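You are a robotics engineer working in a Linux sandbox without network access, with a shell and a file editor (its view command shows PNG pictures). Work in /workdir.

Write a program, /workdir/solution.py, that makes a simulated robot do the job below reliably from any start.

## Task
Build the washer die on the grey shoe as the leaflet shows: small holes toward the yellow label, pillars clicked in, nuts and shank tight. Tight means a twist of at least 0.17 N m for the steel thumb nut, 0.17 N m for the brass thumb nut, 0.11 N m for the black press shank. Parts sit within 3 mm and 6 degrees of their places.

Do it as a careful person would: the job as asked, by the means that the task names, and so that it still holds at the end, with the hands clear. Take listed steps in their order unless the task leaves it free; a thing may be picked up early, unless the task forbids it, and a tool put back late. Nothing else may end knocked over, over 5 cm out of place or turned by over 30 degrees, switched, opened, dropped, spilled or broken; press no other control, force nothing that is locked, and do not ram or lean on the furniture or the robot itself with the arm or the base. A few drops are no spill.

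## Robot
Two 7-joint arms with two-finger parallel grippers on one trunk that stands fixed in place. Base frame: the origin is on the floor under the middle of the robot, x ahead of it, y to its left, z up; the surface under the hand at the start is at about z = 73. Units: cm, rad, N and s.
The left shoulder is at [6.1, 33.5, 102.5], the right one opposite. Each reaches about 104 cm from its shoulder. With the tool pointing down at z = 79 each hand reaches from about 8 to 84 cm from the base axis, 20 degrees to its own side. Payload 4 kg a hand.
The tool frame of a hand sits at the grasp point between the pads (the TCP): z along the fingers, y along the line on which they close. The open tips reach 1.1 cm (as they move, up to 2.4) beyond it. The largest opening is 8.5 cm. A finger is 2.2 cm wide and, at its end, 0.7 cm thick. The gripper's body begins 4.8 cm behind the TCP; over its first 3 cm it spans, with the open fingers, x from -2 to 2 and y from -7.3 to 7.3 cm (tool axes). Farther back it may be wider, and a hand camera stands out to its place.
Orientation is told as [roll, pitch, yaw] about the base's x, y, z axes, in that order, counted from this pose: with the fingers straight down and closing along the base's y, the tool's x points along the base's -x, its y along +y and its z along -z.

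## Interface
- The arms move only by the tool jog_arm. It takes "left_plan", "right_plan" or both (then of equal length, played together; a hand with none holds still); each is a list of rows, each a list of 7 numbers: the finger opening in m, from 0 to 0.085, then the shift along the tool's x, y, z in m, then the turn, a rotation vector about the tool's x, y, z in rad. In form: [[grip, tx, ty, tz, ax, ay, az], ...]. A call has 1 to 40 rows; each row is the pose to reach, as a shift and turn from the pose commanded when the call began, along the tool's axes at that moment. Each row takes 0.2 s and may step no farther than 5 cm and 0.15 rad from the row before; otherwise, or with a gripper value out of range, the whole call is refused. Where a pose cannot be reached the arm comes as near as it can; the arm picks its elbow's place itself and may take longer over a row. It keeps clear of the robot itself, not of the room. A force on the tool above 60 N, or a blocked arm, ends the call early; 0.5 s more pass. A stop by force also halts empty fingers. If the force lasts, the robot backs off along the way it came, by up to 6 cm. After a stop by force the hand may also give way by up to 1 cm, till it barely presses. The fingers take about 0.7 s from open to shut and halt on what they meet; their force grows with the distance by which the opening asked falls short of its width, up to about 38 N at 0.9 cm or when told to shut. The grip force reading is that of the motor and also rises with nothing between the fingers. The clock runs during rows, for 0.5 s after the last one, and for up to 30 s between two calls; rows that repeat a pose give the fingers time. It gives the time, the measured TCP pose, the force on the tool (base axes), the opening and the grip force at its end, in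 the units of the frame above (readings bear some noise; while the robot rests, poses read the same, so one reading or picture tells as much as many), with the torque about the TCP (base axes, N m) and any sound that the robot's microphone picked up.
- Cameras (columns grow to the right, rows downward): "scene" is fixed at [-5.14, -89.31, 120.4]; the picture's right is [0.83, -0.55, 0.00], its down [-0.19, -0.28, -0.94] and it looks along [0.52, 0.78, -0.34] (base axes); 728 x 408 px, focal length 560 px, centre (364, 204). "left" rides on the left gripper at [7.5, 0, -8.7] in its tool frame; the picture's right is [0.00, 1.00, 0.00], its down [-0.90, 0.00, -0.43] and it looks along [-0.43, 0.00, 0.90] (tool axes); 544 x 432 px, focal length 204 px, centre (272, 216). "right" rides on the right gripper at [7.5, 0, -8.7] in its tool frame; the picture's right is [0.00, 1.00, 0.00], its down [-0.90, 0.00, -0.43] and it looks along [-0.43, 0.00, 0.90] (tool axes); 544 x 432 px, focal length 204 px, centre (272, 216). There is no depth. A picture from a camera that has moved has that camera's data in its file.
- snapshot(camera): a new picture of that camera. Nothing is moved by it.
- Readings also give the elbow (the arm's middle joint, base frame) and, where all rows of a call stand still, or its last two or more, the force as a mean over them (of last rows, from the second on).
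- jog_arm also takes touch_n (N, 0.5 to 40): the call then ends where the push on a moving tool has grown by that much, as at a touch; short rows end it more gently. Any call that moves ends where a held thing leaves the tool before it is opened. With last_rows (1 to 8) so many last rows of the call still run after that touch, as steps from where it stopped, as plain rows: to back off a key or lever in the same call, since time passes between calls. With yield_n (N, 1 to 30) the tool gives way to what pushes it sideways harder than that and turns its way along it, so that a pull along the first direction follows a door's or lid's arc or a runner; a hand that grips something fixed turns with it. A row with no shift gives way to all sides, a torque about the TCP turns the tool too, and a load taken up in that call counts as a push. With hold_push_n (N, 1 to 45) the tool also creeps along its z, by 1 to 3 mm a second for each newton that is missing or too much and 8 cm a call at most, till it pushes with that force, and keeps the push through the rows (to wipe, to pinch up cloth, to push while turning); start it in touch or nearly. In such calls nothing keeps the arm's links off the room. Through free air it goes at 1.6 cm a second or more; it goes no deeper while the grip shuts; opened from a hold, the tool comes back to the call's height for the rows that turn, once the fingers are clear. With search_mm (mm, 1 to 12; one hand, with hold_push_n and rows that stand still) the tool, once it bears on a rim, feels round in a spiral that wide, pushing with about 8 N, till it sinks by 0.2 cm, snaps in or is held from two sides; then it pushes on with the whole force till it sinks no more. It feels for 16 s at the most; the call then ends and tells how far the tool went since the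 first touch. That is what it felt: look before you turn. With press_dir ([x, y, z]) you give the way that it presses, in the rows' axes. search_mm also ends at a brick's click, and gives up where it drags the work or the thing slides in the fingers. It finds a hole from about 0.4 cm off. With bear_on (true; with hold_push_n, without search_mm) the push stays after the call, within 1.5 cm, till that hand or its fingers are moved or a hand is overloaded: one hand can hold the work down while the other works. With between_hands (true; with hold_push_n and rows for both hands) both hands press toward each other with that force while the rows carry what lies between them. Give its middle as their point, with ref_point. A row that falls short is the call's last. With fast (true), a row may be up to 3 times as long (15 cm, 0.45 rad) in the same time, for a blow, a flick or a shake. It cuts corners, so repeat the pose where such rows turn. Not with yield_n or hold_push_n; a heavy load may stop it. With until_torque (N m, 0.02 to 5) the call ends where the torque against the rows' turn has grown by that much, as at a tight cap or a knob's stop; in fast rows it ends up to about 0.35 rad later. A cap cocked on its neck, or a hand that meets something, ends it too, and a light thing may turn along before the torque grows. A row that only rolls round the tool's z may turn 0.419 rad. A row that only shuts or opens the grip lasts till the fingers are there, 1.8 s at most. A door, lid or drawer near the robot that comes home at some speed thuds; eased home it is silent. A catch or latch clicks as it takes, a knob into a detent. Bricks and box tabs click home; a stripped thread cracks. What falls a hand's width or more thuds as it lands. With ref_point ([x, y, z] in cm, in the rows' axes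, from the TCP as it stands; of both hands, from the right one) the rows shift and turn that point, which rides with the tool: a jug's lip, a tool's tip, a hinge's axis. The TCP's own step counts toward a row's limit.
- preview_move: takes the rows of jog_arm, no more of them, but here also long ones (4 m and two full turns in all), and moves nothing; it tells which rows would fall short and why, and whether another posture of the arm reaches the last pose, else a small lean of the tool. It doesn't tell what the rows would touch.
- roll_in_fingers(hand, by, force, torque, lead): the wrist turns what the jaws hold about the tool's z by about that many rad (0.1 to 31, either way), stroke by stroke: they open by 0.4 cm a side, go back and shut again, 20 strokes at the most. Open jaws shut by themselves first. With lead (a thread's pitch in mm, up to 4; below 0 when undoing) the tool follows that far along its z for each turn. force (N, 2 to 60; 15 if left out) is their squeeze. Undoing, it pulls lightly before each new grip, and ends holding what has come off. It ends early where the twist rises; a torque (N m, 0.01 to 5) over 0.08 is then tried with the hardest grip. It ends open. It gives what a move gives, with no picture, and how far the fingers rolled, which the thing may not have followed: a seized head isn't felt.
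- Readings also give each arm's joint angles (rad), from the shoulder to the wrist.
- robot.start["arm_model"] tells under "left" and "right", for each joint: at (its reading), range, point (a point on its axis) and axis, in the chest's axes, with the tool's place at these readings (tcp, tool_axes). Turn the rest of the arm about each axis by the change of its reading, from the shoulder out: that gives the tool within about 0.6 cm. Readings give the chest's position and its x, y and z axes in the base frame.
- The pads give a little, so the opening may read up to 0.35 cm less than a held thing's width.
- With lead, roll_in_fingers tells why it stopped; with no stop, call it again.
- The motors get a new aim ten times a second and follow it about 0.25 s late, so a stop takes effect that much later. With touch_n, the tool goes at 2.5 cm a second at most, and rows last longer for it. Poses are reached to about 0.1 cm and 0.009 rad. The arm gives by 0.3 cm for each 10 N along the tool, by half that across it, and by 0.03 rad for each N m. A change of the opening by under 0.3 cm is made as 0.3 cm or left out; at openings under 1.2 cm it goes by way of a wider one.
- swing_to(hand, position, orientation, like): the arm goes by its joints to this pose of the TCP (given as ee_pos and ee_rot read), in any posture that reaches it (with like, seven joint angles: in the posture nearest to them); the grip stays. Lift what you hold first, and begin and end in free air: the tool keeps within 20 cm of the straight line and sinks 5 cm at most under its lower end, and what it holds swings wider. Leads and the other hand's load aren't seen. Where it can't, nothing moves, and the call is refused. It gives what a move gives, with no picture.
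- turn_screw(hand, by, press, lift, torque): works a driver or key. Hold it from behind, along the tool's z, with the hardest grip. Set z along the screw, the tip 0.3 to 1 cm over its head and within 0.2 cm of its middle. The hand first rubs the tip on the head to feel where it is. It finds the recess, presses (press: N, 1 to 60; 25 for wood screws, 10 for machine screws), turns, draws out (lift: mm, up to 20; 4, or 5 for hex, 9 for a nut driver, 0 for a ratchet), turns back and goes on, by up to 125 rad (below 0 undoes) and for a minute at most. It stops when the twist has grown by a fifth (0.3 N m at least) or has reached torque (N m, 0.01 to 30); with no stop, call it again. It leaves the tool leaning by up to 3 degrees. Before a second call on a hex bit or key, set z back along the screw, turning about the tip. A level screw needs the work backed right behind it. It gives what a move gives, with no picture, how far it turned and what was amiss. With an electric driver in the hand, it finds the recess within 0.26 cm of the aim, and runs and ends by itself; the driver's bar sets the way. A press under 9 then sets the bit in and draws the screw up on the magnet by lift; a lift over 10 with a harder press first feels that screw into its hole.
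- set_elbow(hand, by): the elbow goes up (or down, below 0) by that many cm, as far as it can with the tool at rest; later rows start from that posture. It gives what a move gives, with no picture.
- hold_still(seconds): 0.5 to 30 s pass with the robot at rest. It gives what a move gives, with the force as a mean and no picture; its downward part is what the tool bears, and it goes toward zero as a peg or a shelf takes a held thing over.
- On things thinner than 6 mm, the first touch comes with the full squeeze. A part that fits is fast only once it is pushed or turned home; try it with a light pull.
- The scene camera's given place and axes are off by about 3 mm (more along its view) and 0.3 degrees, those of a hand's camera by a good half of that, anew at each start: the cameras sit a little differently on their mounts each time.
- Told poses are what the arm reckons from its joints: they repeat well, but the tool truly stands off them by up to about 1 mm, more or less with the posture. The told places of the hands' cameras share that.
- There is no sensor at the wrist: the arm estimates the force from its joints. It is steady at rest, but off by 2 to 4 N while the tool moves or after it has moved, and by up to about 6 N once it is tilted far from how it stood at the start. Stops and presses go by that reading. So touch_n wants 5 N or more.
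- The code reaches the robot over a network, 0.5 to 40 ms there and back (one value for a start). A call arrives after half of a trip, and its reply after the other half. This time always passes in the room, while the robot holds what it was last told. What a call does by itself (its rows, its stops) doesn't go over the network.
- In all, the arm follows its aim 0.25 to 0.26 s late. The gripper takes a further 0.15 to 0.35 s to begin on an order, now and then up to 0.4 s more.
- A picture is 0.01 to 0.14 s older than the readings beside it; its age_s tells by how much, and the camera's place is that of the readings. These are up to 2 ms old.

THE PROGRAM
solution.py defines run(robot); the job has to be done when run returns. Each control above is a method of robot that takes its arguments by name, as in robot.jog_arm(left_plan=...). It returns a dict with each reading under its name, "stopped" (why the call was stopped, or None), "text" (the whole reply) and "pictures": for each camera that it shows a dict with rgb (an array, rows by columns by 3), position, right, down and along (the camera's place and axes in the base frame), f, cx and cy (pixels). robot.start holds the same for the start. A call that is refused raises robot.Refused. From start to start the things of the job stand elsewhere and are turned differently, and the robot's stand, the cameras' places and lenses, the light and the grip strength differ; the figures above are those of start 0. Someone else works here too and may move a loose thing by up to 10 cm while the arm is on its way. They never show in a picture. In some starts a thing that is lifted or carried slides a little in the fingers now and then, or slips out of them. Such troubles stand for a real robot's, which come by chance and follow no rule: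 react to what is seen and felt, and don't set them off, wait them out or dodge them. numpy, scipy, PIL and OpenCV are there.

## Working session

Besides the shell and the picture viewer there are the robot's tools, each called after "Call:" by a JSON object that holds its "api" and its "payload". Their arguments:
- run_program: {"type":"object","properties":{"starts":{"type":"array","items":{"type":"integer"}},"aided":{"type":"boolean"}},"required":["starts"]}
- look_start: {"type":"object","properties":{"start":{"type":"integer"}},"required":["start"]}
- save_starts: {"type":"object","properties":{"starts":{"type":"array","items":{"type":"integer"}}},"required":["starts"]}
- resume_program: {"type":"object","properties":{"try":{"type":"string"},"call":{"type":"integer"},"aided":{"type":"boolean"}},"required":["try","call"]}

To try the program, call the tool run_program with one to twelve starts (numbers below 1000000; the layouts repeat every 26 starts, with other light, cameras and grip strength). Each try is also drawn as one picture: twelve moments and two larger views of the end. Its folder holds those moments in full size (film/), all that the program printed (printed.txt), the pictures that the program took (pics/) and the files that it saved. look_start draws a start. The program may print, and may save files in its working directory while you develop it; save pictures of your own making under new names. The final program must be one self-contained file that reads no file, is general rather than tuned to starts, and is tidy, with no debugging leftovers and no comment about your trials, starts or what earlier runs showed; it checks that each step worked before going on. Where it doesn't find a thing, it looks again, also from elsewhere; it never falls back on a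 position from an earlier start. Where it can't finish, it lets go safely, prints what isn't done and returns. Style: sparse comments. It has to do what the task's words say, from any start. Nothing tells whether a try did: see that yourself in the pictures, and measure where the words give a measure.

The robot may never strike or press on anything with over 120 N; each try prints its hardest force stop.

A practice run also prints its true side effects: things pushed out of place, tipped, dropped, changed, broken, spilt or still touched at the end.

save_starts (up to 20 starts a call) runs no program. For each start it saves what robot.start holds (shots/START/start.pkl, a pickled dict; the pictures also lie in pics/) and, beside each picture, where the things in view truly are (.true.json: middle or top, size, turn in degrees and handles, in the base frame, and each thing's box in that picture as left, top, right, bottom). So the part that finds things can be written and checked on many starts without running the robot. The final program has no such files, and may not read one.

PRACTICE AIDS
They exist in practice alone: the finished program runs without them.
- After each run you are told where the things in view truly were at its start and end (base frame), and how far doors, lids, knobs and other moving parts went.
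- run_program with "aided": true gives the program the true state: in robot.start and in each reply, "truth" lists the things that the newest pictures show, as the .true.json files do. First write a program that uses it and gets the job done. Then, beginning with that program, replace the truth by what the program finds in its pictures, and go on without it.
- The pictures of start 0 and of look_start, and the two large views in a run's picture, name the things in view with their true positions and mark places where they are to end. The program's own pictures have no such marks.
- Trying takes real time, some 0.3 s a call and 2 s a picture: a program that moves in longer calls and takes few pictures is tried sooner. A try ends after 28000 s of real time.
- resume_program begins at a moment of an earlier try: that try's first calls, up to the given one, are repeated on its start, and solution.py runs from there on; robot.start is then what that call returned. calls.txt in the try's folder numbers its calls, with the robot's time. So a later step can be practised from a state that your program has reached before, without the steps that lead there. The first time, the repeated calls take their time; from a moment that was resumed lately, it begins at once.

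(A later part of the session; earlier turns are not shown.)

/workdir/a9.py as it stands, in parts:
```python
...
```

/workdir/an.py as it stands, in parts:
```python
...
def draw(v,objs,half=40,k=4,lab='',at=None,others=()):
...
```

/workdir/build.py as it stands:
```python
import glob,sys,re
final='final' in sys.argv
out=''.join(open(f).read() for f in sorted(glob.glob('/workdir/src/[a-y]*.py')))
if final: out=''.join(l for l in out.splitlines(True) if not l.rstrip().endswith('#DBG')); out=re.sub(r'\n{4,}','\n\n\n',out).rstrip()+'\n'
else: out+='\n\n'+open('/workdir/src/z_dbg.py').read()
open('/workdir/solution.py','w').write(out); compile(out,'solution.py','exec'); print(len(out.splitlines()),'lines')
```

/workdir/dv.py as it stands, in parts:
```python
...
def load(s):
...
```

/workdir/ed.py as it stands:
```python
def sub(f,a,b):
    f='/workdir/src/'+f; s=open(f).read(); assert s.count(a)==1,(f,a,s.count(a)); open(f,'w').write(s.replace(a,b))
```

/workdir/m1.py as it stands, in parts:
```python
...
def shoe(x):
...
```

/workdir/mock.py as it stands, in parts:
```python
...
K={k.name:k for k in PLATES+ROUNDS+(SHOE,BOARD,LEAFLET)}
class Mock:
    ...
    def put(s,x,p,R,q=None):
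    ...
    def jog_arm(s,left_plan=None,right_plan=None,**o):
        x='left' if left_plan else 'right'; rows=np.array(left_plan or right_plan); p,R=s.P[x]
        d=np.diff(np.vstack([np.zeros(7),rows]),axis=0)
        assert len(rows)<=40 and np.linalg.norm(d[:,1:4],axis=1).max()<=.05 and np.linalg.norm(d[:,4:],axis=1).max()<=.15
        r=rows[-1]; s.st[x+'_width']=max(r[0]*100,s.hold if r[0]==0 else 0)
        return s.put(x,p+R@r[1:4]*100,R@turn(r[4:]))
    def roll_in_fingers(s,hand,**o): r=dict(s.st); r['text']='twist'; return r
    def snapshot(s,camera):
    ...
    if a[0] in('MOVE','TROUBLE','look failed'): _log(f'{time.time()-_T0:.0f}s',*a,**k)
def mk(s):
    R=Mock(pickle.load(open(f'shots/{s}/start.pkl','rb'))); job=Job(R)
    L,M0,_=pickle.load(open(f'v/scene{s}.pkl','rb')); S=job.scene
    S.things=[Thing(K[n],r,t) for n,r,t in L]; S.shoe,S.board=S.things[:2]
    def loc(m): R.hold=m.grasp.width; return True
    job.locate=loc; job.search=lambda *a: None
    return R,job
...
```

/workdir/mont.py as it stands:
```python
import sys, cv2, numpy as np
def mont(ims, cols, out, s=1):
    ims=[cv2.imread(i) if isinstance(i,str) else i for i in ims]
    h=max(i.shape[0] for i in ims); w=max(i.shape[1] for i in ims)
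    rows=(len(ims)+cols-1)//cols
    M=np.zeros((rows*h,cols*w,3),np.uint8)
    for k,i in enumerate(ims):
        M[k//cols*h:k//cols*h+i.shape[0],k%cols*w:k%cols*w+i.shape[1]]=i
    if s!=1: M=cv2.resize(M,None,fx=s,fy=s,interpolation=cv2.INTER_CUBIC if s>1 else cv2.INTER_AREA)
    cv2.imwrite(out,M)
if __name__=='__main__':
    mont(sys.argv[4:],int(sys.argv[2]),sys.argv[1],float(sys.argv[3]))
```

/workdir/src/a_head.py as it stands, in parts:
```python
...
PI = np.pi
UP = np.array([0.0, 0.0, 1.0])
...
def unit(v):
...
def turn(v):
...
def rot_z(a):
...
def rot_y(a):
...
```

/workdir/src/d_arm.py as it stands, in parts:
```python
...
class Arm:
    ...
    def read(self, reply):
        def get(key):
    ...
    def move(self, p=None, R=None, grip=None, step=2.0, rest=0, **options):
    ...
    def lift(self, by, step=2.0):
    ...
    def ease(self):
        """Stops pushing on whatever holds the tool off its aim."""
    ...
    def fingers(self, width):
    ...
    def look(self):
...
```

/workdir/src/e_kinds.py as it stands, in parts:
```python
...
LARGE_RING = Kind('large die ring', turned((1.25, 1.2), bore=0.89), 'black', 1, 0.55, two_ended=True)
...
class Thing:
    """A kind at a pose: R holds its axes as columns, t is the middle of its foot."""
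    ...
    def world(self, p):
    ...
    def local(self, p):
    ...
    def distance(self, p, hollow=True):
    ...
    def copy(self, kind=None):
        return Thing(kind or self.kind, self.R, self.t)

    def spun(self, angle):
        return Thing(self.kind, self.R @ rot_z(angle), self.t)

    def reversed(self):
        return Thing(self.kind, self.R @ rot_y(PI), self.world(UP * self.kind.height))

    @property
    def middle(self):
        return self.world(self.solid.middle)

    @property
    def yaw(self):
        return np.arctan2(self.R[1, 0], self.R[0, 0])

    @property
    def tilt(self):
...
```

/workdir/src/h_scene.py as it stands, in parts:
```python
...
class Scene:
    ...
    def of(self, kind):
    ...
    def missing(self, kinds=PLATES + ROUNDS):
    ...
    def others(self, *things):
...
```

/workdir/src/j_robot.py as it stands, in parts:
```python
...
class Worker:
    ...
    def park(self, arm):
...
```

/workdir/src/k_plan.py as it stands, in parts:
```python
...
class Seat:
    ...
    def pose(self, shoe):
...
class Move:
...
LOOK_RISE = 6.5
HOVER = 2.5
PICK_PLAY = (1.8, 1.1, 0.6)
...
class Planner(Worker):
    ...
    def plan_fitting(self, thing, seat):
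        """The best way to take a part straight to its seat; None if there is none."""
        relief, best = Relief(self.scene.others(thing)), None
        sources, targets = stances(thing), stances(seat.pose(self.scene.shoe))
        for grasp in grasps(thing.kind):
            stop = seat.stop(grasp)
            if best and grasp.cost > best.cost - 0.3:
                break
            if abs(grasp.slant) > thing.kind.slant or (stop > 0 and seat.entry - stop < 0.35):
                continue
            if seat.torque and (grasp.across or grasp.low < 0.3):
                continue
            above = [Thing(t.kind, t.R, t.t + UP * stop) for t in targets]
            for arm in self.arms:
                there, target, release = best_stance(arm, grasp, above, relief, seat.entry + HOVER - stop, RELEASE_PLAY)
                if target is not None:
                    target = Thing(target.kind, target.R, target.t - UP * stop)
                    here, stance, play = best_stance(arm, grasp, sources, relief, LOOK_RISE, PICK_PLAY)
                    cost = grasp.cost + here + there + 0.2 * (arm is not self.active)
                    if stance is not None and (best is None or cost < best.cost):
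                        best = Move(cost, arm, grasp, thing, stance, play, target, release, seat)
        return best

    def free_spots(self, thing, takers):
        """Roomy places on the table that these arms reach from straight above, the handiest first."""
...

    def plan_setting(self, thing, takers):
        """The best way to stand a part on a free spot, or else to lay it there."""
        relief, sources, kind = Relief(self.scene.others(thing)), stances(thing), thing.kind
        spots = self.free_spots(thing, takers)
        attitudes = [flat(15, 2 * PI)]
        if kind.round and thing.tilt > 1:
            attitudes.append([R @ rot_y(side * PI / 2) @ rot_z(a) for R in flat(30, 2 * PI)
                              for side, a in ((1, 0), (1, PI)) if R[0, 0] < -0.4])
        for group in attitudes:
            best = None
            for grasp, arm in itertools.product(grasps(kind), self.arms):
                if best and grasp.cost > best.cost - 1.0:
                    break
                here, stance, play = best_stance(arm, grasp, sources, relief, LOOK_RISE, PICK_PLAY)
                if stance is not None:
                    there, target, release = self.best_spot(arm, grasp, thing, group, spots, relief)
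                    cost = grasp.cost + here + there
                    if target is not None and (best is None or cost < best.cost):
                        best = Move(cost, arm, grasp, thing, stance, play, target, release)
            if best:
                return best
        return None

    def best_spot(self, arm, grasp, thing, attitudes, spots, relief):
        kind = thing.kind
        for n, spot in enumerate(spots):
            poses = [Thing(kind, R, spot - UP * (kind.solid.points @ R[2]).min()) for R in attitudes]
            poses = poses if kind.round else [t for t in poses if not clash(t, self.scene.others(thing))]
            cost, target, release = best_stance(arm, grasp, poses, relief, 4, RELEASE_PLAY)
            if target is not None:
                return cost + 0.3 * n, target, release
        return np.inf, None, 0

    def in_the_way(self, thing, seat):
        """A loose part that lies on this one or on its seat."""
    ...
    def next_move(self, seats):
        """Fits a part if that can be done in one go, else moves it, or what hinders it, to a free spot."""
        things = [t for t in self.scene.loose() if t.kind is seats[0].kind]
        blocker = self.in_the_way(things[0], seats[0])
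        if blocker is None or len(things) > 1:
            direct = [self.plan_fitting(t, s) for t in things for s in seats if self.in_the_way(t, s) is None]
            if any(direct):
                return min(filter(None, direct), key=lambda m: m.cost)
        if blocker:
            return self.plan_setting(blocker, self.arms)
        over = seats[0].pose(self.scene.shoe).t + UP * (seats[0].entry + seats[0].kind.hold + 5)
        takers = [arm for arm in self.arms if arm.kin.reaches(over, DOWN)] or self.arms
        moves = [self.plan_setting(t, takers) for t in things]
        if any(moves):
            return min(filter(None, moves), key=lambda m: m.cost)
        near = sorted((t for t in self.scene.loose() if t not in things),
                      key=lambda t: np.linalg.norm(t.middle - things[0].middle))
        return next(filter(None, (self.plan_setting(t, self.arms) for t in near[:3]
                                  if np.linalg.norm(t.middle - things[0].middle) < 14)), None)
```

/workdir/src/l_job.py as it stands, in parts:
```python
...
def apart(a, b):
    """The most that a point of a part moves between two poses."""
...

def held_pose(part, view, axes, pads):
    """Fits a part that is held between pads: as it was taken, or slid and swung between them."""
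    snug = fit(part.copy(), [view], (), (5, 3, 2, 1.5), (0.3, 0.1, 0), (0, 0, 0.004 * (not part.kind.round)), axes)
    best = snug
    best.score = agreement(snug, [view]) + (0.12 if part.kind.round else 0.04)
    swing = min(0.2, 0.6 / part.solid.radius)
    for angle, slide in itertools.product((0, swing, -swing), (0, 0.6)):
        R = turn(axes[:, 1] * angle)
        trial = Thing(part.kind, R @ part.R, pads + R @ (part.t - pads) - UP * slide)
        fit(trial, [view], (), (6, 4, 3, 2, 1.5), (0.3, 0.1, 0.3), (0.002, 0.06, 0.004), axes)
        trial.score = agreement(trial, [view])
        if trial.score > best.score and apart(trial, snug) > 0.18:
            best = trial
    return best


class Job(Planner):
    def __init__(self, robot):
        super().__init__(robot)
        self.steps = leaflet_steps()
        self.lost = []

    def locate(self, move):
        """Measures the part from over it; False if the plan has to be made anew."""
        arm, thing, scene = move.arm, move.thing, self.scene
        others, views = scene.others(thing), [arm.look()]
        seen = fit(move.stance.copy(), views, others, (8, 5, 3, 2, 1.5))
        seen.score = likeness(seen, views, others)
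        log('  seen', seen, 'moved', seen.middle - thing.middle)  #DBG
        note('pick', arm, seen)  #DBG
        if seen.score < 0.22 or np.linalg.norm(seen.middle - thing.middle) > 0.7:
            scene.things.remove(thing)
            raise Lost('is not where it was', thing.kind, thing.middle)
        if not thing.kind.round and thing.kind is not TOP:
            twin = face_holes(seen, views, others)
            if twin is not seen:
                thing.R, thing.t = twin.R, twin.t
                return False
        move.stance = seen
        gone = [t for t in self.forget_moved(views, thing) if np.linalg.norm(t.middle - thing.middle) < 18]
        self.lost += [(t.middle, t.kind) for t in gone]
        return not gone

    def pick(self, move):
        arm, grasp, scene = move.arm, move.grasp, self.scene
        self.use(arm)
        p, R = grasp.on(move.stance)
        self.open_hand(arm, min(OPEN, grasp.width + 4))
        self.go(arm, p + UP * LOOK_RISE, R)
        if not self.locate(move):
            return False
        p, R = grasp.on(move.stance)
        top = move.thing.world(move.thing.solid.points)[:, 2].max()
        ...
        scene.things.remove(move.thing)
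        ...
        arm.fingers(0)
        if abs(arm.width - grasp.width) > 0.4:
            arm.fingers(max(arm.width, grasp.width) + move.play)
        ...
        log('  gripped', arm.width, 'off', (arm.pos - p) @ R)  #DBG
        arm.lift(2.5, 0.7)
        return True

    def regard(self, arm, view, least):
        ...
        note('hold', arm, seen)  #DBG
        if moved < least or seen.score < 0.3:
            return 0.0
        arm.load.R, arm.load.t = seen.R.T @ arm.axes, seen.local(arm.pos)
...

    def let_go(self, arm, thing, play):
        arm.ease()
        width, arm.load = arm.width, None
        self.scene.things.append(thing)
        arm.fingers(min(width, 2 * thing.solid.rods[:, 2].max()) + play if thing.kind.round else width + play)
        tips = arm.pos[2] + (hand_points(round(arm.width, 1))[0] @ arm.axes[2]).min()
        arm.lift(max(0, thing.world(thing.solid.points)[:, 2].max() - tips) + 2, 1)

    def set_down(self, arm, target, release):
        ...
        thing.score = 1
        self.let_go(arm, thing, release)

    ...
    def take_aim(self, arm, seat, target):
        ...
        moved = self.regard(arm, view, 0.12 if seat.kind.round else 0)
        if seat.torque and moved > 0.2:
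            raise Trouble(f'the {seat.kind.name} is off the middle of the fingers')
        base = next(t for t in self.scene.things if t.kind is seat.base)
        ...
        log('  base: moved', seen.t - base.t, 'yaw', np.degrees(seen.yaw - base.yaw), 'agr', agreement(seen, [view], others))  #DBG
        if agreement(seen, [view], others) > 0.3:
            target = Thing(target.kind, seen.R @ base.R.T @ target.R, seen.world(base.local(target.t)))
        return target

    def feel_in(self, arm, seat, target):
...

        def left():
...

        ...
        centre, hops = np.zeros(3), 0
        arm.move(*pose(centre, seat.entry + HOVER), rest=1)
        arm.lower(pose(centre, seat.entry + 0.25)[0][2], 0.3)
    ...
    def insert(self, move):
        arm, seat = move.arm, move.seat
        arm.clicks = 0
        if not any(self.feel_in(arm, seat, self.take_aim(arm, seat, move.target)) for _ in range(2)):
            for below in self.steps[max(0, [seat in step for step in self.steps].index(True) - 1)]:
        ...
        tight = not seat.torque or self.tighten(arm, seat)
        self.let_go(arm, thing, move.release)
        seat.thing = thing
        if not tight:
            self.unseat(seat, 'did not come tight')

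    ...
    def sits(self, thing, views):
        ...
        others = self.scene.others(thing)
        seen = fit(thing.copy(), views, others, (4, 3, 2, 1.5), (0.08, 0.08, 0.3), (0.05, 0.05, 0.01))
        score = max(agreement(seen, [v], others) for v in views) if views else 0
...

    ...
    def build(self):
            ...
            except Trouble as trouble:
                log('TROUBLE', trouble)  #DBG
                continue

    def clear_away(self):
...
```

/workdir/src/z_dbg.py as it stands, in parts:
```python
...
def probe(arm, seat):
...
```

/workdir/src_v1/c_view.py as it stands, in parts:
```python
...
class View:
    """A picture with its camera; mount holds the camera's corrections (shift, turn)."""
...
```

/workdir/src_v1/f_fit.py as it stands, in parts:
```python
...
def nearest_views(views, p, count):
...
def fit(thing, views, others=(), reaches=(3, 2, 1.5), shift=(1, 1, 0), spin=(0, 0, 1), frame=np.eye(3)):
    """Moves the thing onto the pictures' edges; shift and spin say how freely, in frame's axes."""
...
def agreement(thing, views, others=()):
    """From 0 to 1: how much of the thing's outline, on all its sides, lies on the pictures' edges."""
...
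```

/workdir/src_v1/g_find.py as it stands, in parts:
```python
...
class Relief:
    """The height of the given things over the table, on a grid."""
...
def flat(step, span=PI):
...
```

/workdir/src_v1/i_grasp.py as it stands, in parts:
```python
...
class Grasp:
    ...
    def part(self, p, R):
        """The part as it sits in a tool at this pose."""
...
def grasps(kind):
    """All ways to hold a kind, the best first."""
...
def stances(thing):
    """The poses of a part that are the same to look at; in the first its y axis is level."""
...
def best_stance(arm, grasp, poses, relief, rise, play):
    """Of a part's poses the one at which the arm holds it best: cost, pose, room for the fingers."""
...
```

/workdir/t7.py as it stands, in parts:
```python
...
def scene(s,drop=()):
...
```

View /workdir/v/a.png

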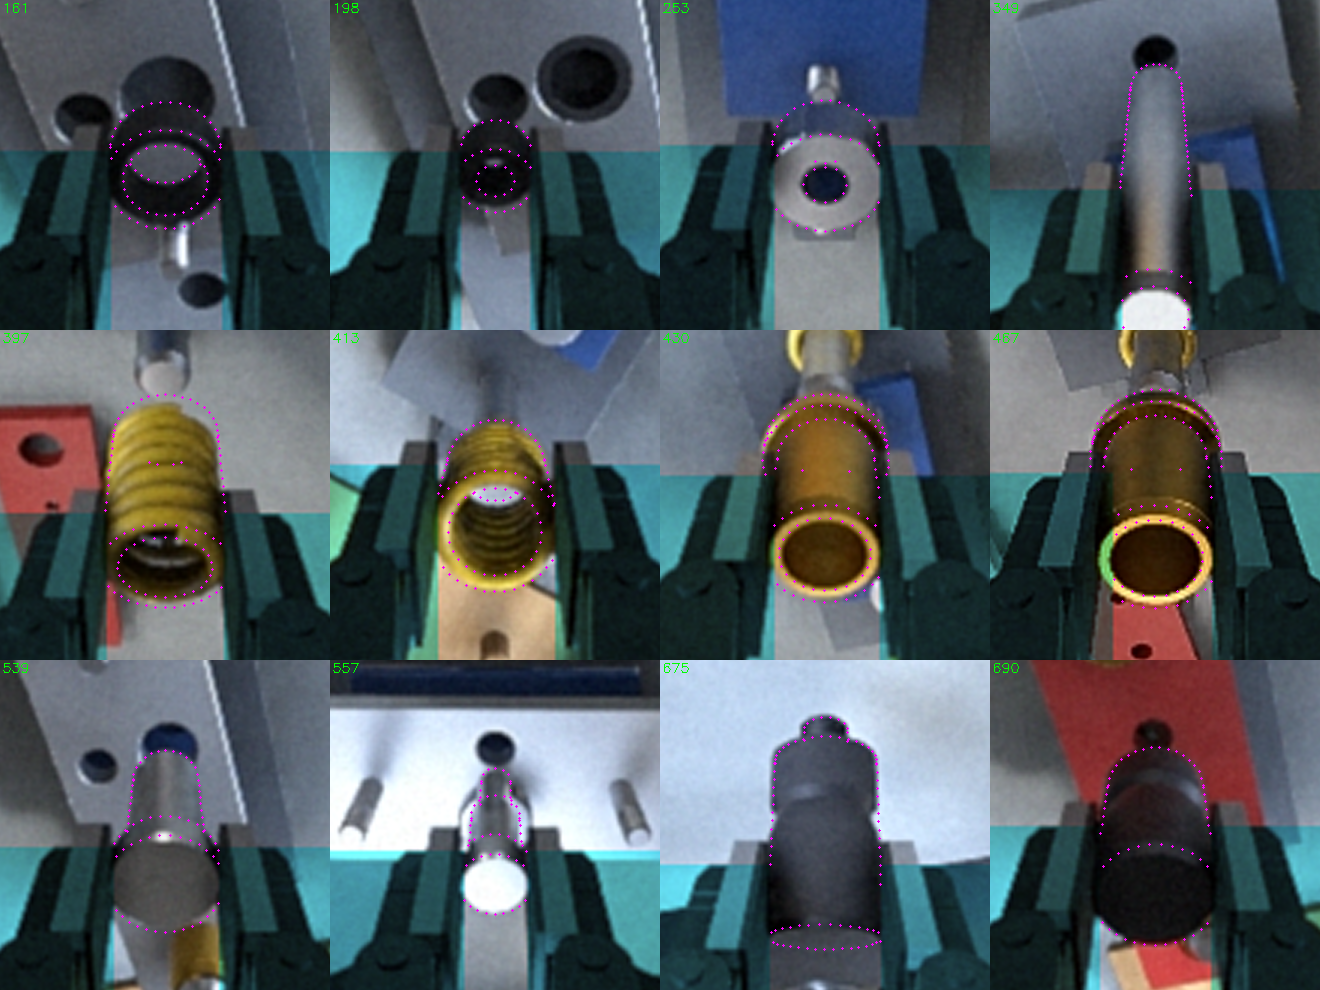

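```bash
cd /workdir && python3 - <<'EOF'
from ed import sub
s=open('src/l_job.py').read()
i=s.index('def held_pose'); j=s.index('class Job(')
s=s[:i]+'''def held_pose(part, view, axes, pads):
    """Fits a part that is held between pads: as it was taken, or slid and swung between them."""
    def rated(trial, penalty, shift, spin):
        fit(trial, [view], (), (5, 3, 2, 1.5), shift, spin, axes)
        trial.score = agreement(trial, [view]) - penalty
        return trial

    if part.kind.round:
        trials = [rated(Thing(part.kind, part.R, part.t + axes[:, 0] * x), 0.15 * bool(x), (0.3, 0.1, 0), (0, 0, 0))
                  for x in (0, 0.45, -0.45, 0.9)]
    else:
        trials = [rated(part.copy(), 0, (0.3, 0.1, 0), (0, 0, 0.004))]
        for angle, slide in itertools.product((0, 0.08, -0.08), (0, 0.5)):
            R = turn(axes[:, 1] * angle)
            trial = Thing(part.kind, R @ part.R, pads + R @ (part.t - pads) - UP * slide)
            if apart(rated(trial, 0.04, (0.3, 0.1, 0.3), (0.002, 0.06, 0.004)), trials[0]) > 0.18:
                trials.append(trial)
    return max(trials, key=lambda t: t.score)


'''+s[j:]
open('src/l_job.py','w').write(s)
sub('l_job.py','''        if seat.torque and moved > 0.2:
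''','''        if seat.kind.round and moved > (0.2 if seat.torque else 0.33):
''')
sub('l_job.py','''        arm.lift(2.5, 0.7)
''','''        note('grip', arm, arm.look())  #DBG
        arm.lift(2.5, 0.7)
''')
sub('l_job.py','seen.score < 0.3:\n            return 0.0','seen.score < 0.22:\n            return 0.0')
EOF
python3 a9.py 009_start9 009_start0 009_start8 | grep -v "plate\|pl " | cut -c1-150
python3 - <<'EOF'
s=open('/workdir/mock.py').read()
i=s.index("def mk(s)")
s=s[:i]+'''def probe(*a): pass
def note(*a): pass
def mk(s):
    R=Mock(pickle.load(open(f'shots/{s}/start.pkl','rb'))); job=Job(R)
    L,M0,_=pickle.load(open(f'v/scene{s}.pkl','rb')); S=job.scene
    S.things=[Thing(K[n],r,t) for n,r,t in L]; S.shoe,S.board=S.things[:2]
    def loc(m): R.hold=m.grasp.width; return True
    job.locate=loc; job.search=lambda *a: None; job.survey=lambda: None; job.sits=lambda *a: True; job.regard=lambda *a: 0
    job.active=job.arms[1]
    return R,job
if __name__=='__main__':
  for s in map(int,sys.argv[1:]):
    R,job=mk(s); print('START',s,job.scene.shoe,[k.name for k in job.scene.missing()])
    for a in job.arms: job.park(a)
    while 1:
        try: job.build(); break
        except Stuck as e:
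            print('   STUCK',e); job.active.load=None
            next(x for st in job.steps for x in st if not x.done).done=True
    job.clear_away()
    print('calls',R.n)
'''
s=s.replace("r['text']='twist'","r['text']='fingers rolled: 40 rose to the torque'").replace("return s.put(x,p+R@r[1:4]*100","s.st['text']='snap' if o.get('hold_push_n') else ''\n        if o.get('touch_n') and r[0]==0 and not s.hold: r[1:4]*=.5\n        return s.put(x,p+R@r[1:4]*100")
s=s.replace("'TROUBLE',","'TROUBLE','LOST',")
open('/workdir/mock.py','w').write(s)
EOF
cd /workdir && timeout 500 python3 mock.py 0 7 2>&1 | cut -c1-200
```

```text
t9 143 h r large die r moved 0.05 d [ 0.02 -0.05  0.  ] true [ 0.09  0.13 -0.06] 0 spin [-0. -0. -0.] agr 0.51 0.1s
t9 164 h r small die r moved 0.13 d [-0.06 -0.12  0.  ] true [ 0.05  0.11 -0.01] 0 spin [-0. -0. -0.] agr 0.27 0.0s
t0 139 h r large die r moved 0.02 d [ 0.02 -0.01  0.  ] true [-0.02  0.01 -0.01] 1 spin [-0. -0. -0.] agr 0.49 0.0s
t0 160 h r small die r moved 0.06 d [-0.06 -0.    0.  ] true [ 0.06  0.   -0.05] 0 spin [ 0.  0. -0.] agr 0.20 0.0s
t0 211 h r steel thumb moved 0.04 d [-0.04 -0.01  0.  ] true [0.01 0.05 0.02] 0 spin [-0. -0. -0.] agr 0.80 0.0s
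t0 248 h r steel thumb moved 0.01 d [-0.01 -0.    0.  ] true [nan nan nan] 0 spin [-0. -0. -0.] agr 0.37 0.0s
t0 271 h r guide pilla moved 0.06 d [-0.06 -0.02 -0.  ] true [nan nan nan] 0 spin [ 0.  0. -0.] agr 0.28 0.0s
t0 295 h r guide pilla moved 0.18 d [-0.18 -0.03 -0.  ] true [-0.19 -0.05  0.03] 0 spin [ 0.  0. -0.] agr 0.72 0.0s
t0 319 h r die spring  moved 0.16 d [-0.16 -0.01 -0.  ] true [ 0.01  0.01 -0.02] 0 spin [0. 0. 0.] agr 0.45 0.0s
t0 338 h r die spring  moved 0.04 d [-0.03  0.01  0.  ] true [-0.12 -0.04  0.02] 0 spin [ 0. -0. -0.] agr 0.48 0.0s
t0 358 h r guide bush  moved 0.04 d [-0.02  0.04  0.  ] true [ 0.02  0.06 -0.03] 0 spin [ 0. -0.  0.] agr 0.41 0.0s
t0 379 h l guide bush  moved 0.01 d [ 0.01  0.   -0.  ] true [ 0.09  0.   -0.03] 1 spin [-0.  0.  0.] agr 0.54 0.0s
t8 145 h r large die r moved 0.03 d [-0.03 -0.    0.  ] true [ 0.04  0.08 -0.04] 0 spin [ 0.  0. -0.] agr 0.61 0.0s
t8 161 h r large die r moved 0.05 d [ 0.05 -0.    0.  ] true [ 0.04 -0.06 -0.02] 0 spin [-0. -0. -0.] agr 0.45 0.0s
t8 183 h r small die r moved 0.11 d [-0.1   0.04  0.  ] true [-0.11 -0.04 -0.03] 0 spin [-0.  0.  0.] agr 0.37 0.0s
t8 198 h r small die r moved 0.03 d [ 0.   -0.03  0.  ] true [ 0.03 -0.01 -0.04] 0 spin [-0.  0. -0.] agr 0.26 0.0s
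t8 253 h r steel thumb moved 0.01 d [-0.   -0.01  0.  ] true [ 0.01  0.01 -0.03] 1 spin [-0. -0. -0.] agr 0.54 0.0s
t8 276 h r steel thumb moved 0.06 d [-0.04 -0.04  0.  ] true [nan nan nan] 0 spin [ 0.  0. -0.] agr 0.52 0.0s
t8 291 h r steel thumb moved 0.07 d [-0.06 -0.05  0.  ] true [nan nan nan] 0 spin [-0.  0. -0.] agr 0.64 0.0s
t8 314 h r guide pilla moved 0.16 d [ 0.16 -0.02 -0.  ] true [ 0.31  0.05 -0.06] 0 spin [-0.  0.  0.] agr 0.43 0.0s
t8 328 s r guide pilla moved 0.12 d [ 0.11 -0.03 -0.  ] true [ 0.25  0.06 -0.12] 0 spin [-0. -0.  0.] agr 0.31 0.0s
t8 334 h r guide pilla moved 0.11 d [ 0.11 -0.01 -0.  ] true [ 0.24 -0.   -0.08] 1 spin [ 0.  0. -0.] agr 0.29 0.0s
t8 349 h r guide pilla moved 0.09 d [-0.09  0.01 -0.  ] true [-0.06  0.11  0.03] 1 spin [0. 0. 0.] agr 0.60 0.0s
t8 374 h r guide pilla moved 0.11 d [-0.11 -0.01  0.  ] true [nan nan nan] 0 spin [ 0. -0. -0.] agr 0.50 0.0s
t8 397 h r die spring  moved 0.11 d [-0.1  -0.05  0.  ] true [-0.09  0.01  0.03] 0 spin [ 0. -0. -0.] agr 0.43 0.0s
t8 413 h r die spring  moved 0.06 d [-0.06  0.02  0.  ] true [ 0.03 -0.06 -0.02] 0 spin [ 0. -0.  0.] agr 0.57 0.0s
t8 430 h r guide bush  moved 0.05 d [ 0.05 -0.03  0.  ] true [0.08 0.04 0.  ] 0 spin [ 0.  0. -0.] agr 0.60 0.0s
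t8 448 h r guide bush  moved 0.05 d [ 0.04 -0.03 -0.  ] true [ 0.05 -0.05 -0.03] 0 spin [ 0.  0. -0.] agr 0.61 0.0s
t8 467 h l guide bush  moved 0.04 d [-0.04  0.01  0.  ] true [0.02 0.04 0.01] 0 spin [-0.  0.  0.] agr 0.63 0.0s
t8 524 h r large punch moved 0.07 d [ 0.07 -0.02  0.  ] true [ 0.1  -0.01 -0.08] 0 spin [-0. -0.  0.] agr 0.50 0.0s
t8 539 h r large punch moved 0.02 d [0.01 0.01 0.  ] true [-0.   -0.01 -0.04] 0 spin [ 0. -0.  0.] agr 0.21 0.0s
t8 557 h r small punch moved 0.05 d [-0.05 -0.01  0.  ] true [ 0.   -0.04  0.05] 1 spin [-0. -0. -0.] agr 0.46 0.0s
t8 575 h r spacer plat moved 0.04 d [-0.03 -0.03  0.  ] true [-0.06  0.07 -0.06] 0 spin [-0.  0. -0.] agr 0.73 0.1s
t8 614 h l brass thumb moved 0.05 d [-0.02 -0.04  0.  ] true [nan nan nan] 0 spin [-0. -0. -0.] agr 0.59 0.0s
t8 644 h r brass thumb moved 0.05 d [ 0.03 -0.04  0.  ] true [-0.04  0.09 -0.  ] 0 spin [-0. -0. -0.] agr 0.57 0.0s
t8 675 h r press shank moved 0.07 d [ 0.06 -0.03 -0.  ] true [nan nan nan] None spin [ 0.  0. -0.] agr 0.38 0.0s
t8 690 h r press shank moved 0.04 d [ 0.03 -0.03  0.  ] true [nan nan nan] None spin [ 0. -0. -0.] agr 0.50 0.0s
START 0 <shoe [57.2  -0.99 75.6 ] tilt 0 yaw -90.0 s 0.00> []
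0s MOVE <die plate [31.61 13.8  73.6 ] tilt 0 yaw 158.6 s 0.00> right seat cost 0.02 slant 0 across 0 low 0.2 play 1.8
1s MOVE <large die ring [ 65.63 -41.    74.5 ] tilt 0 yaw 0.0 s 0.00> right seat cost 0.24 slant 0 across 0 low 0.55 play 1.8
2s MOVE <small die ring [ 70.13 -50.46  73.6 ] tilt 0 yaw -0.0 s 0.00> right seat cost 0.24 slant 0 across 0 low 0.55 play 1.8
2s MOVE <stripper plate [56.41 26.68 73.5 ] tilt 0 yaw 84.9 s 0.00> left seat cost 0.22 slant 0 across 0 low 0.2 play 1.8
3s MOVE <steel thumb nut [ 51.85 -19.19  74.6 ] tilt 0 yaw -0.0 s 0.00> right seat cost 0.22 slant 0 across 0 low 0.45 play 1.8
4s MOVE <steel thumb nut [ 54.74 -13.16  73.98] tilt 22 yaw 5.2 s 0.00> right seat cost 3.8 slant 0 across 0 low 0.75 play 1.8
5s MOVE <guide pillar [ 69.99 -24.98  78.9 ] tilt 0 yaw -0.1 s 0.00> right seat cost 0.01 slant 0 across 0 low 6.5 play 1.8
6s MOVE <guide pillar [ 69.97 -19.98  78.9 ] tilt 0 yaw -0.1 s 0.00> right seat cost 0.02 slant 0 across 0 low 6.5 play 1.8
8s MOVE <die spring [ 66.69 -13.07  75.  ] tilt 0 yaw -0.0 s 0.00> right seat cost 0.9 slant 0 across 0 low 2.1 play 1.8
9s MOVE <die spring [42.64 -1.22 75.  ] tilt 0 yaw -0.0 s 0.00> right seat cost 1.48 slant 0 across 0 low 2.1 play 1.8
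14s MOVE <guide bush [ 43.44 -39.93  74.97] tilt 0 yaw 0.0 s 0.00> right seat cost 1.49 slant 0 across 0 low 1.6 play 1.8
16s MOVE <guide bush [ 31.15 -24.57  74.97] tilt 0 yaw 0.0 s 0.00> left seat cost 1.72 slant 0 across 0 low 1.6 play 1.8
16s MOVE <punch plate [68.69 28.41 75.1 ] tilt 0 yaw -92.9 s 0.00> left seat cost 0.02 slant 0 across 0 low 0.2 play 1.8
17s MOVE <large punch [ 38.18 -24.45  75.43] tilt 0 yaw -0.0 s 0.00> left seat cost 0.09 slant 0 across 0 low 3.9 play 1.8
18s MOVE <small punch [ 59.12 -48.32  75.44] tilt 0 yaw 0.0 s 0.00> right seat cost 1.75 slant 0 across 0 low 3.9 play 1.8
18s MOVE <spacer plate [ 43.41 -14.41  73.4 ] tilt 0 yaw 126.1 s 0.00> right seat cost 0.9 slant 0 across 0 low 0.16 play 1.8
19s MOVE <top plate [45.42 30.75 73.6 ] tilt 0 yaw 91.8 s 0.00> left seat cost 0.23 slant 0 across 0 low 0.2 play 1.8
20s MOVE <brass thumb nut [ 59.07 -20.98  74.6 ] tilt 0 yaw -0.0 s 0.00> right seat cost 0.22 slant 0 across 0 low 0.5 play 1.8
21s MOVE <brass thumb nut [70.72 -5.04 73.7 ] tilt 0 yaw -0.0 s 0.00> right <brass thumb nut [42.  -2.  73.7] tilt 0 yaw 0.0 s 0.00> cost 1.06 slant 0 across 0 low 0.2 play 1.8
21s MOVE <brass thumb nut [42.  -2.  73.7] tilt 0 yaw 0.0 s 1.00> right seat cost 0.02 slant 0 across 0 low 0.5 play 1.8
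22s MOVE <press shank [ 79.26 -25.48  74.2 ] tilt 90 yaw 152.8 s 0.00> right <press shank [40.74 -5.81 74.2 ] tilt 90 yaw -123.4 s 0.00> cost 5.84 slant -1.57 across -0.5 low 1.92 play 1.8
23s MOVE <press shank [40.74 -5.81 74.2 ] tilt 90 yaw -123.4 s 1.00> right <press shank [42.   -6.   75.53] tilt 0 yaw -75.0 s 0.00> cost 2.73 slant 0.68 across 0 low 3.0 play 1.8
23s MOVE <press shank [42.   -6.   75.53] tilt 0 yaw -75.0 s 1.00> right seat cost 0.02 slant 0 across 0 low 3.0 play 1.8
calls 457
START 7 <shoe [62.21  9.08 75.6 ] tilt 0 yaw -89.9 s 0.00> []
24s MOVE <die plate [53.25 30.2  73.6 ] tilt 0 yaw -94.6 s 0.00> left seat cost 0.22 slant 0 across 0 low 0.2 play 1.8
25s MOVE <brass thumb nut [52.52 -6.8  73.7 ] tilt 0 yaw -0.0 s 0.00> left <brass thumb nut [46.  -6.  73.7] tilt 0 yaw 30.0 s 0.00> cost 0.01 slant 0 across 0 low 0.5 play 1.8
   STUCK there is no way to take the large die ring
27s MOVE <small die ring [80.79 11.37 73.6 ] tilt 0 yaw -0.0 s 0.00> left <small die ring [50.  26.  73.6] tilt 0 yaw -165.0 s 0.00> cost 2.12 slant 0.25 across 0.5 low 0.55 play 1.8
27s MOVE <small die ring [50.  26.  73.6] tilt 0 yaw -165.0 s 1.00> left seat cost 0.25 slant 0 across 0 low 0.55 play 1.8
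28s MOVE <stripper plate [48.44 44.57 73.5 ] tilt 0 yaw 84.5 s 0.00> left seat cost 0.02 slant 0 across 0 low 0.2 play 1.8
29s MOVE <steel thumb nut [50.61  3.92 73.7 ] tilt 0 yaw -0.0 s 0.00> left seat cost 0.02 slant 0 across 0 low 0.45 play 1.8
29s MOVE <steel thumb nut [37.96  0.25 73.7 ] tilt 0 yaw -0.0 s 0.00> left seat cost 0.02 slant 0 across 0 low 0.45 play 1.8
32s MOVE <guide pillar [ 74.99 -14.93  78.9 ] tilt 0 yaw -0.8 s 0.00> right seat cost 1.36 slant 0.25 across 0.5 low 6.5 play 1.8
33s MOVE <guide pillar [74.96 -9.87 78.9 ] tilt 0 yaw -1.8 s 0.00> right seat cost 1.38 slant 0.25 across 0.5 low 6.5 play 1.8
38s MOVE <die spring [50.49 12.35 75.  ] tilt 0 yaw -0.0 s 0.00> left seat cost 1.14 slant 0 across 0 low 2.1 play 1.8
40s MOVE <die spring [ 88.84 -22.51  75.  ] tilt 0 yaw -0.0 s 0.00> right seat cost 2.94 slant -0.5 across -0.5 low 2.1 play 1.8
48s MOVE <guide bush [ 71.33 -37.13  74.97] tilt 0 yaw 0.0 s 0.00> right seat cost 1.49 slant 0 across 0 low 1.6 play 1.8
49s MOVE <guide bush [ 35.04 -13.79  74.96] tilt 0 yaw 0.0 s 0.00> left seat cost 1.67 slant 0 across 0 low 1.6 play 1.8
49s MOVE <punch plate [75.73 37.51 75.1 ] tilt 0 yaw -96.1 s 0.00> left seat cost 0.36 slant 0 across 0 low 0.2 play 1.8
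50s MOVE <large punch [ 81.06 -21.5   75.44] tilt 0 yaw -0.0 s 0.00> right seat cost 1.59 slant -0.25 across -0.5 low 3.9 play 1.8
51s MOVE <small punch [ 39.84 -22.81  75.44] tilt 0 yaw 0.0 s 0.00> left seat cost 1.74 slant 0 across 0 low 3.9 play 1.8
52s MOVE <spacer plate [74.02 15.13 73.4 ] tilt 0 yaw 72.9 s 0.00> left seat cost 1.31 slant 0 across 0 low 0.16 play 1.8
52s MOVE <top plate [63.57 37.45 73.6 ] tilt 0 yaw -98.2 s 0.00> left seat cost 0.02 slant 0 across 0 low 0.2 play 1.8
53s MOVE <brass thumb nut [46.  -6.  73.7] tilt 0 yaw 30.0 s 1.00> left seat cost 0.02 slant 0 across 0 low 0.5 play 1.8
54s MOVE <brass thumb nut [ 59.99 -40.29  73.7 ] tilt 0 yaw -0.0 s 0.00> right <brass thumb nut [ 46.  -10.   73.7] tilt 0 yaw 0.0 s 0.00> cost 0.02 slant 0 across 0 low 0.5 play 1.8
54s MOVE <brass thumb nut [ 46.  -10.   73.7] tilt 0 yaw 0.0 s 1.00> left seat cost 0.21 slant 0 across 0 low 0.5 play 1.8
55s MOVE <press shank [ 85.08 -11.44  74.2 ] tilt 90 yaw -8.1 s 0.00> left <press shank [48.    4.   75.53] tilt 0 yaw 60.0 s 0.00> cost 2.52 slant 0.68 across 0 low 3.0 play 1.8
55s MOVE <press shank [48.    4.   75.53] tilt 0 yaw 60.0 s 1.00> left seat cost 0.02 slant 0 across 0 low 3.0 play 1.8
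calls 456
```

```bash
cd /workdir && cat > t9.py <<'EOF'
from mock import *
from mont import mont
from dv import load
R,job=mk(7); S=job.scene
ring=S.of(LARGE_RING)[0]; print(ring,ring.R[:,2],S.shoe.local(ring.middle))
for t in S.things:
    if t.distance(ring.middle,False)<9: print(t, round(float(t.distance(ring.middle,False)),2))
from an import draw
M={'left':np.zeros(6),'right':np.zeros(6)}
V=[View(d['pic'],M[d['side']]) for d in load(7)]
mont([draw(v,[ring],70,2.5) for v in nearest_views(V,ring.middle,4)],4,'v/a.png')
EOF
python3 t9.py
```

```text
<large die ring [63.37 -3.23 73.97] tilt 33 yaw 0.3 s 0.00> [ 0.43 -0.32  0.84] [12.32  1.14  0.97]
<shoe [62.21  9.08 75.6 ] tilt 0 yaw -89.9 s 0.00> 0.47
<board [ 66.23 -20.48  74.35] tilt 0 yaw -90.0 s 0.00> 3.75
<large die ring [63.37 -3.23 73.97] tilt 33 yaw 0.3 s 0.00> -0.6
```

View /workdir/v/a.png

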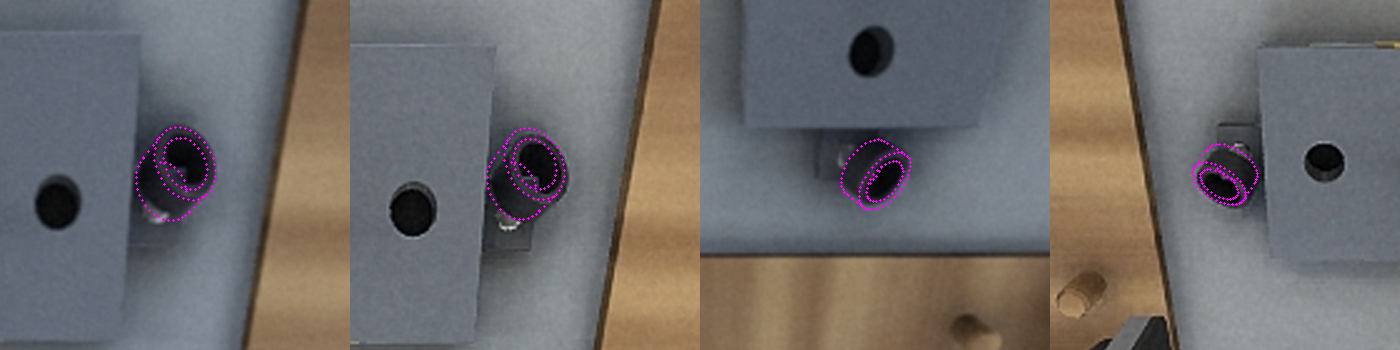

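```bash
cd /workdir && python3 - <<'EOF'
from ed import sub
s=open('src/k_plan.py').read()
i=s.index('    def plan_setting'); j=s.index('    def best_spot')
s=s[:i]+'''    def plan_setting(self, thing, takers):
        """The best way to stand a part on a free spot, or else to lay it there."""
        relief, kind = Relief(self.scene.others(thing)), thing.kind
        spots = self.free_spots(thing, takers)
        ways = [(thing, flat(15, 2 * PI))]
        if kind.round and thing.tilt > 1:
            ways.append((thing, [R @ rot_y(PI / 2) @ rot_z(a) for R in flat(30, 2 * PI) if R[0, 0] < -0.4
                                 for a in (0, PI)]))
        elif not thing.level:
            ways += [(thing.righted(share), ways[0][1]) for share in (0.35, 0.7, 1)]
        for source, attitudes in ways:
            best, sources = None, stances(source)
            for grasp, arm in itertools.product(grasps(kind), self.arms):
                if best and grasp.cost > best.cost - 1.0:
                    break
                here, stance, play = best_stance(arm, grasp, sources, relief, LOOK_RISE, PICK_PLAY)
                if stance is not None:
                    there, target, release = self.best_spot(arm, grasp, thing, attitudes, spots, relief)
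                    cost = grasp.cost + here + there
                    if target is not None and (best is None or cost < best.cost):
                        best = Move(cost, arm, grasp, thing, stance, play, target, release)
            if best:
                return best
        return None

'''+s[j:]
open('src/k_plan.py','w').write(s)
sub('k_plan.py','''            direct = [self.plan_fitting(t, s) for t in things for s in seats if self.in_the_way(t, s) is None]''',
'''            direct = [self.plan_fitting(t, s) for t in things for s in seats
                      if t.level and self.in_the_way(t, s) is None]''')
sub('e_kinds.py','''    @property
    def middle(self):''','''    def righted(self, share):
        """The thing with that share of its tilt taken away."""
        R = turn(unit(np.cross(self.R[:, 2], UP)) * self.tilt * share) @ self.R
        return Thing(self.kind, R, self.middle - R @ self.solid.middle)

    def carried(self, before, after):
        """The thing as it goes along when another one moves from before to after."""
        return Thing(self.kind, after.R @ before.R.T @ self.R, after.world(before.local(self.t)))

    @property
    def middle(self):''')
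sub('l_job.py','seen = fit(move.stance.copy(), views','seen = fit(thing.copy(), views')
sub('l_job.py','        move.stance = seen\n','        move.stance = move.stance.carried(thing, seen)\n')
sub('l_job.py','''        if agreement(seen, [view], others) > 0.3:
            target = Thing(target.kind, seen.R @ base.R.T @ target.R, seen.world(base.local(target.t)))
        return target''','''        return target.carried(base, seen) if agreement(seen, [view], others) > 0.3 else target''')
sub('l_job.py','''        arm.fingers(min(width, 2 * thing.solid.rods[:, 2].max()) + play if thing.kind.round else width + play)
''','''        arm.fingers(max(arm.width, width + play))
''')
sub('l_job.py','''    def let_go(self, arm, thing, play):
        arm.ease()
        width, arm.load = arm.width, None
        self.scene.things.append(thing)
        arm.fingers(max(arm.width, width + play))
''','''    def let_go(self, arm, thing, width):
        arm.ease()
        arm.load = None
        self.scene.things.append(thing)
        arm.fingers(max(arm.width, width))
''')
sub('l_job.py','self.let_go(arm, thing, release)','self.let_go(arm, thing, arm.load.width + release)')
sub('l_job.py','self.let_go(arm, thing, move.release)','self.let_go(arm, thing, move.grasp.width + move.release)')
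sub('l_job.py','''        if abs(arm.width - grasp.width) > 0.4:''','''        if abs(arm.width - grasp.width) > (0.4 if move.seat else 0.55):''')
EOF
timeout 550 python3 mock.py 7 6 5 9 2>&1 | grep -v "seat cost" | cut -c1-200
```

```text
START 7 <shoe [62.21  9.08 75.6 ] tilt 0 yaw -89.9 s 0.00> []
3s MOVE <large die ring [63.37 -3.23 73.97] tilt 33 yaw 0.3 s 0.00> right <large die ring [40.  12.  73.6] tilt 0 yaw 30.0 s 0.00> cost 3.9 slant 0 across 0 low 0.55 play 0.6
4s MOVE <small die ring [80.79 11.37 73.6 ] tilt 0 yaw -0.0 s 0.00> left <small die ring [50.  26.  73.6] tilt 0 yaw -165.0 s 0.00> cost 2.12 slant 0.25 across 0.5 low 0.55 play 1.8
31s MOVE <brass thumb nut [ 59.99 -40.29  73.7 ] tilt 0 yaw -0.0 s 0.00> right <brass thumb nut [ 46.  -10.   73.7] tilt 0 yaw 0.0 s 0.00> cost 0.02 slant 0 across 0 low 0.5 play 1.8
32s MOVE <press shank [ 85.08 -11.44  74.2 ] tilt 90 yaw -8.1 s 0.00> left <press shank [48.    4.   75.53] tilt 0 yaw 60.0 s 0.00> cost 2.52 slant 0.68 across 0 low 3.0 play 1.8
calls 487
START 6 <shoe [57.16 -6.03 75.6 ] tilt 0 yaw -90.0 s 0.00> []
33s MOVE <large die ring [ 49.6  -33.68  74.17] tilt 40 yaw 0.5 s 0.00> left <large die ring [ 38.  -22.   73.6] tilt 0 yaw 0.0 s 0.00> cost 0.62 slant 0 across 0 low 0.55 play 1.8
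36s MOVE <steel thumb nut [ 59.72 -50.3   74.07] tilt 19 yaw 2.9 s 0.00> right <steel thumb nut [ 38.  -22.   73.7] tilt 0 yaw 0.0 s 0.00> cost 1.43 slant 0 across 0 low 0.45 play 1.8
56s MOVE <brass thumb nut [ 78.49 -46.25  73.7 ] tilt 0 yaw -0.0 s 0.00> right <brass thumb nut [ 42.  -18.   73.7] tilt 0 yaw 165.0 s 0.00> cost 1.22 slant 0.25 across 0.5 low 0.5 play 1.8
57s MOVE <press shank [ 42.49 -31.83  74.2 ] tilt 90 yaw -116.1 s 0.00> right <press shank [ 40.   -28.    75.53] tilt 0 yaw 180.0 s 0.00> cost 3.5 slant 0.68 across 0 low 3.0 play 1.8
calls 487
START 5 <shoe [57.23  9.   75.6 ] tilt 0 yaw -90.0 s 0.00> ['small punch']
67s MOVE <die spring [ 46.37 -18.03  74.22] tilt 90 yaw 13.4 s 0.00> left <die spring [ 40. -10.  75.] tilt 0 yaw -165.0 s 0.00> cost 2.51 slant 0.68 across 0 low 2.1 play 1.8
   STUCK the small punch was not found
87s MOVE <press shank [ 79.08 -33.2   74.2 ] tilt 90 yaw 128.6 s 0.00> right <press shank [42.   -2.   75.53] tilt 0 yaw 165.0 s 0.00> cost 3.85 slant 0.68 across -0.7 low 3.0 play 1.8
calls 444
START 9 <shoe [57.25  4.01 75.6 ] tilt 0 yaw -90.0 s 0.00> []
120s MOVE <brass thumb nut [72.77 -8.42 73.7 ] tilt 0 yaw -0.0 s 0.00> right <brass thumb nut [42.  -0.  73.7] tilt 0 yaw -135.0 s 0.00> cost 1.21 slant 0.25 across 0.5 low 0.5 play 1.8
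121s MOVE <press shank [ 71.39 -44.81  74.2 ] tilt 90 yaw -52.8 s 0.00> right <press shank [42.   -8.   75.53] tilt 0 yaw 165.0 s 0.00> cost 3.85 slant 0.68 across -0.7 low 3.0 play 1.8
calls 446
```

```bash
cd /workdir && python3 - <<'EOF'
from ed import sub
sub('k_plan.py','(stop > 0 and seat.entry - stop < 0.35)','stop > min(1.4, seat.entry - 0.35)')
sub('l_job.py','''        arm.clicks = 0
''','''        for each in self.arms:
            each.clicks = 0
''')
sub('l_job.py','''        self.let_go(arm, thing, move.grasp.width + move.release)
        seat.thing = thing
''','''        seat.thing = thing
        self.let_go(arm, thing, move.grasp.width + move.release)
''')
sub('l_job.py','arm.move(*pose(centre, seat.entry + HOVER), rest=1)','arm.move(*pose(centre, max(left(), seat.entry + HOVER)), rest=1)')
EOF
timeout 300 python3 mock.py 8 2>&1 | tail -4 | cut -c1-200; python3 build.py
```

```text
48s MOVE <brass thumb nut [ 61.77 -53.14  73.7 ] tilt 0 yaw 0.0 s 0.00> right seat cost 0.21 slant 0 across 0 low 0.5 play 1.8
49s MOVE <press shank [ 49.02 -36.58  74.2 ] tilt 90 yaw -75.5 s 0.00> right <press shank [ 46.   -30.    75.53] tilt 0 yaw 150.0 s 0.00> cost 2.51 slant 0.68 across 0 low 3.0 play 1.8
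49s MOVE <press shank [ 46.   -30.    75.53] tilt 0 yaw 150.0 s 1.00> right seat cost 0.03 slant 0 across 0 low 3.0 play 1.8
calls 464
1981 lines
```

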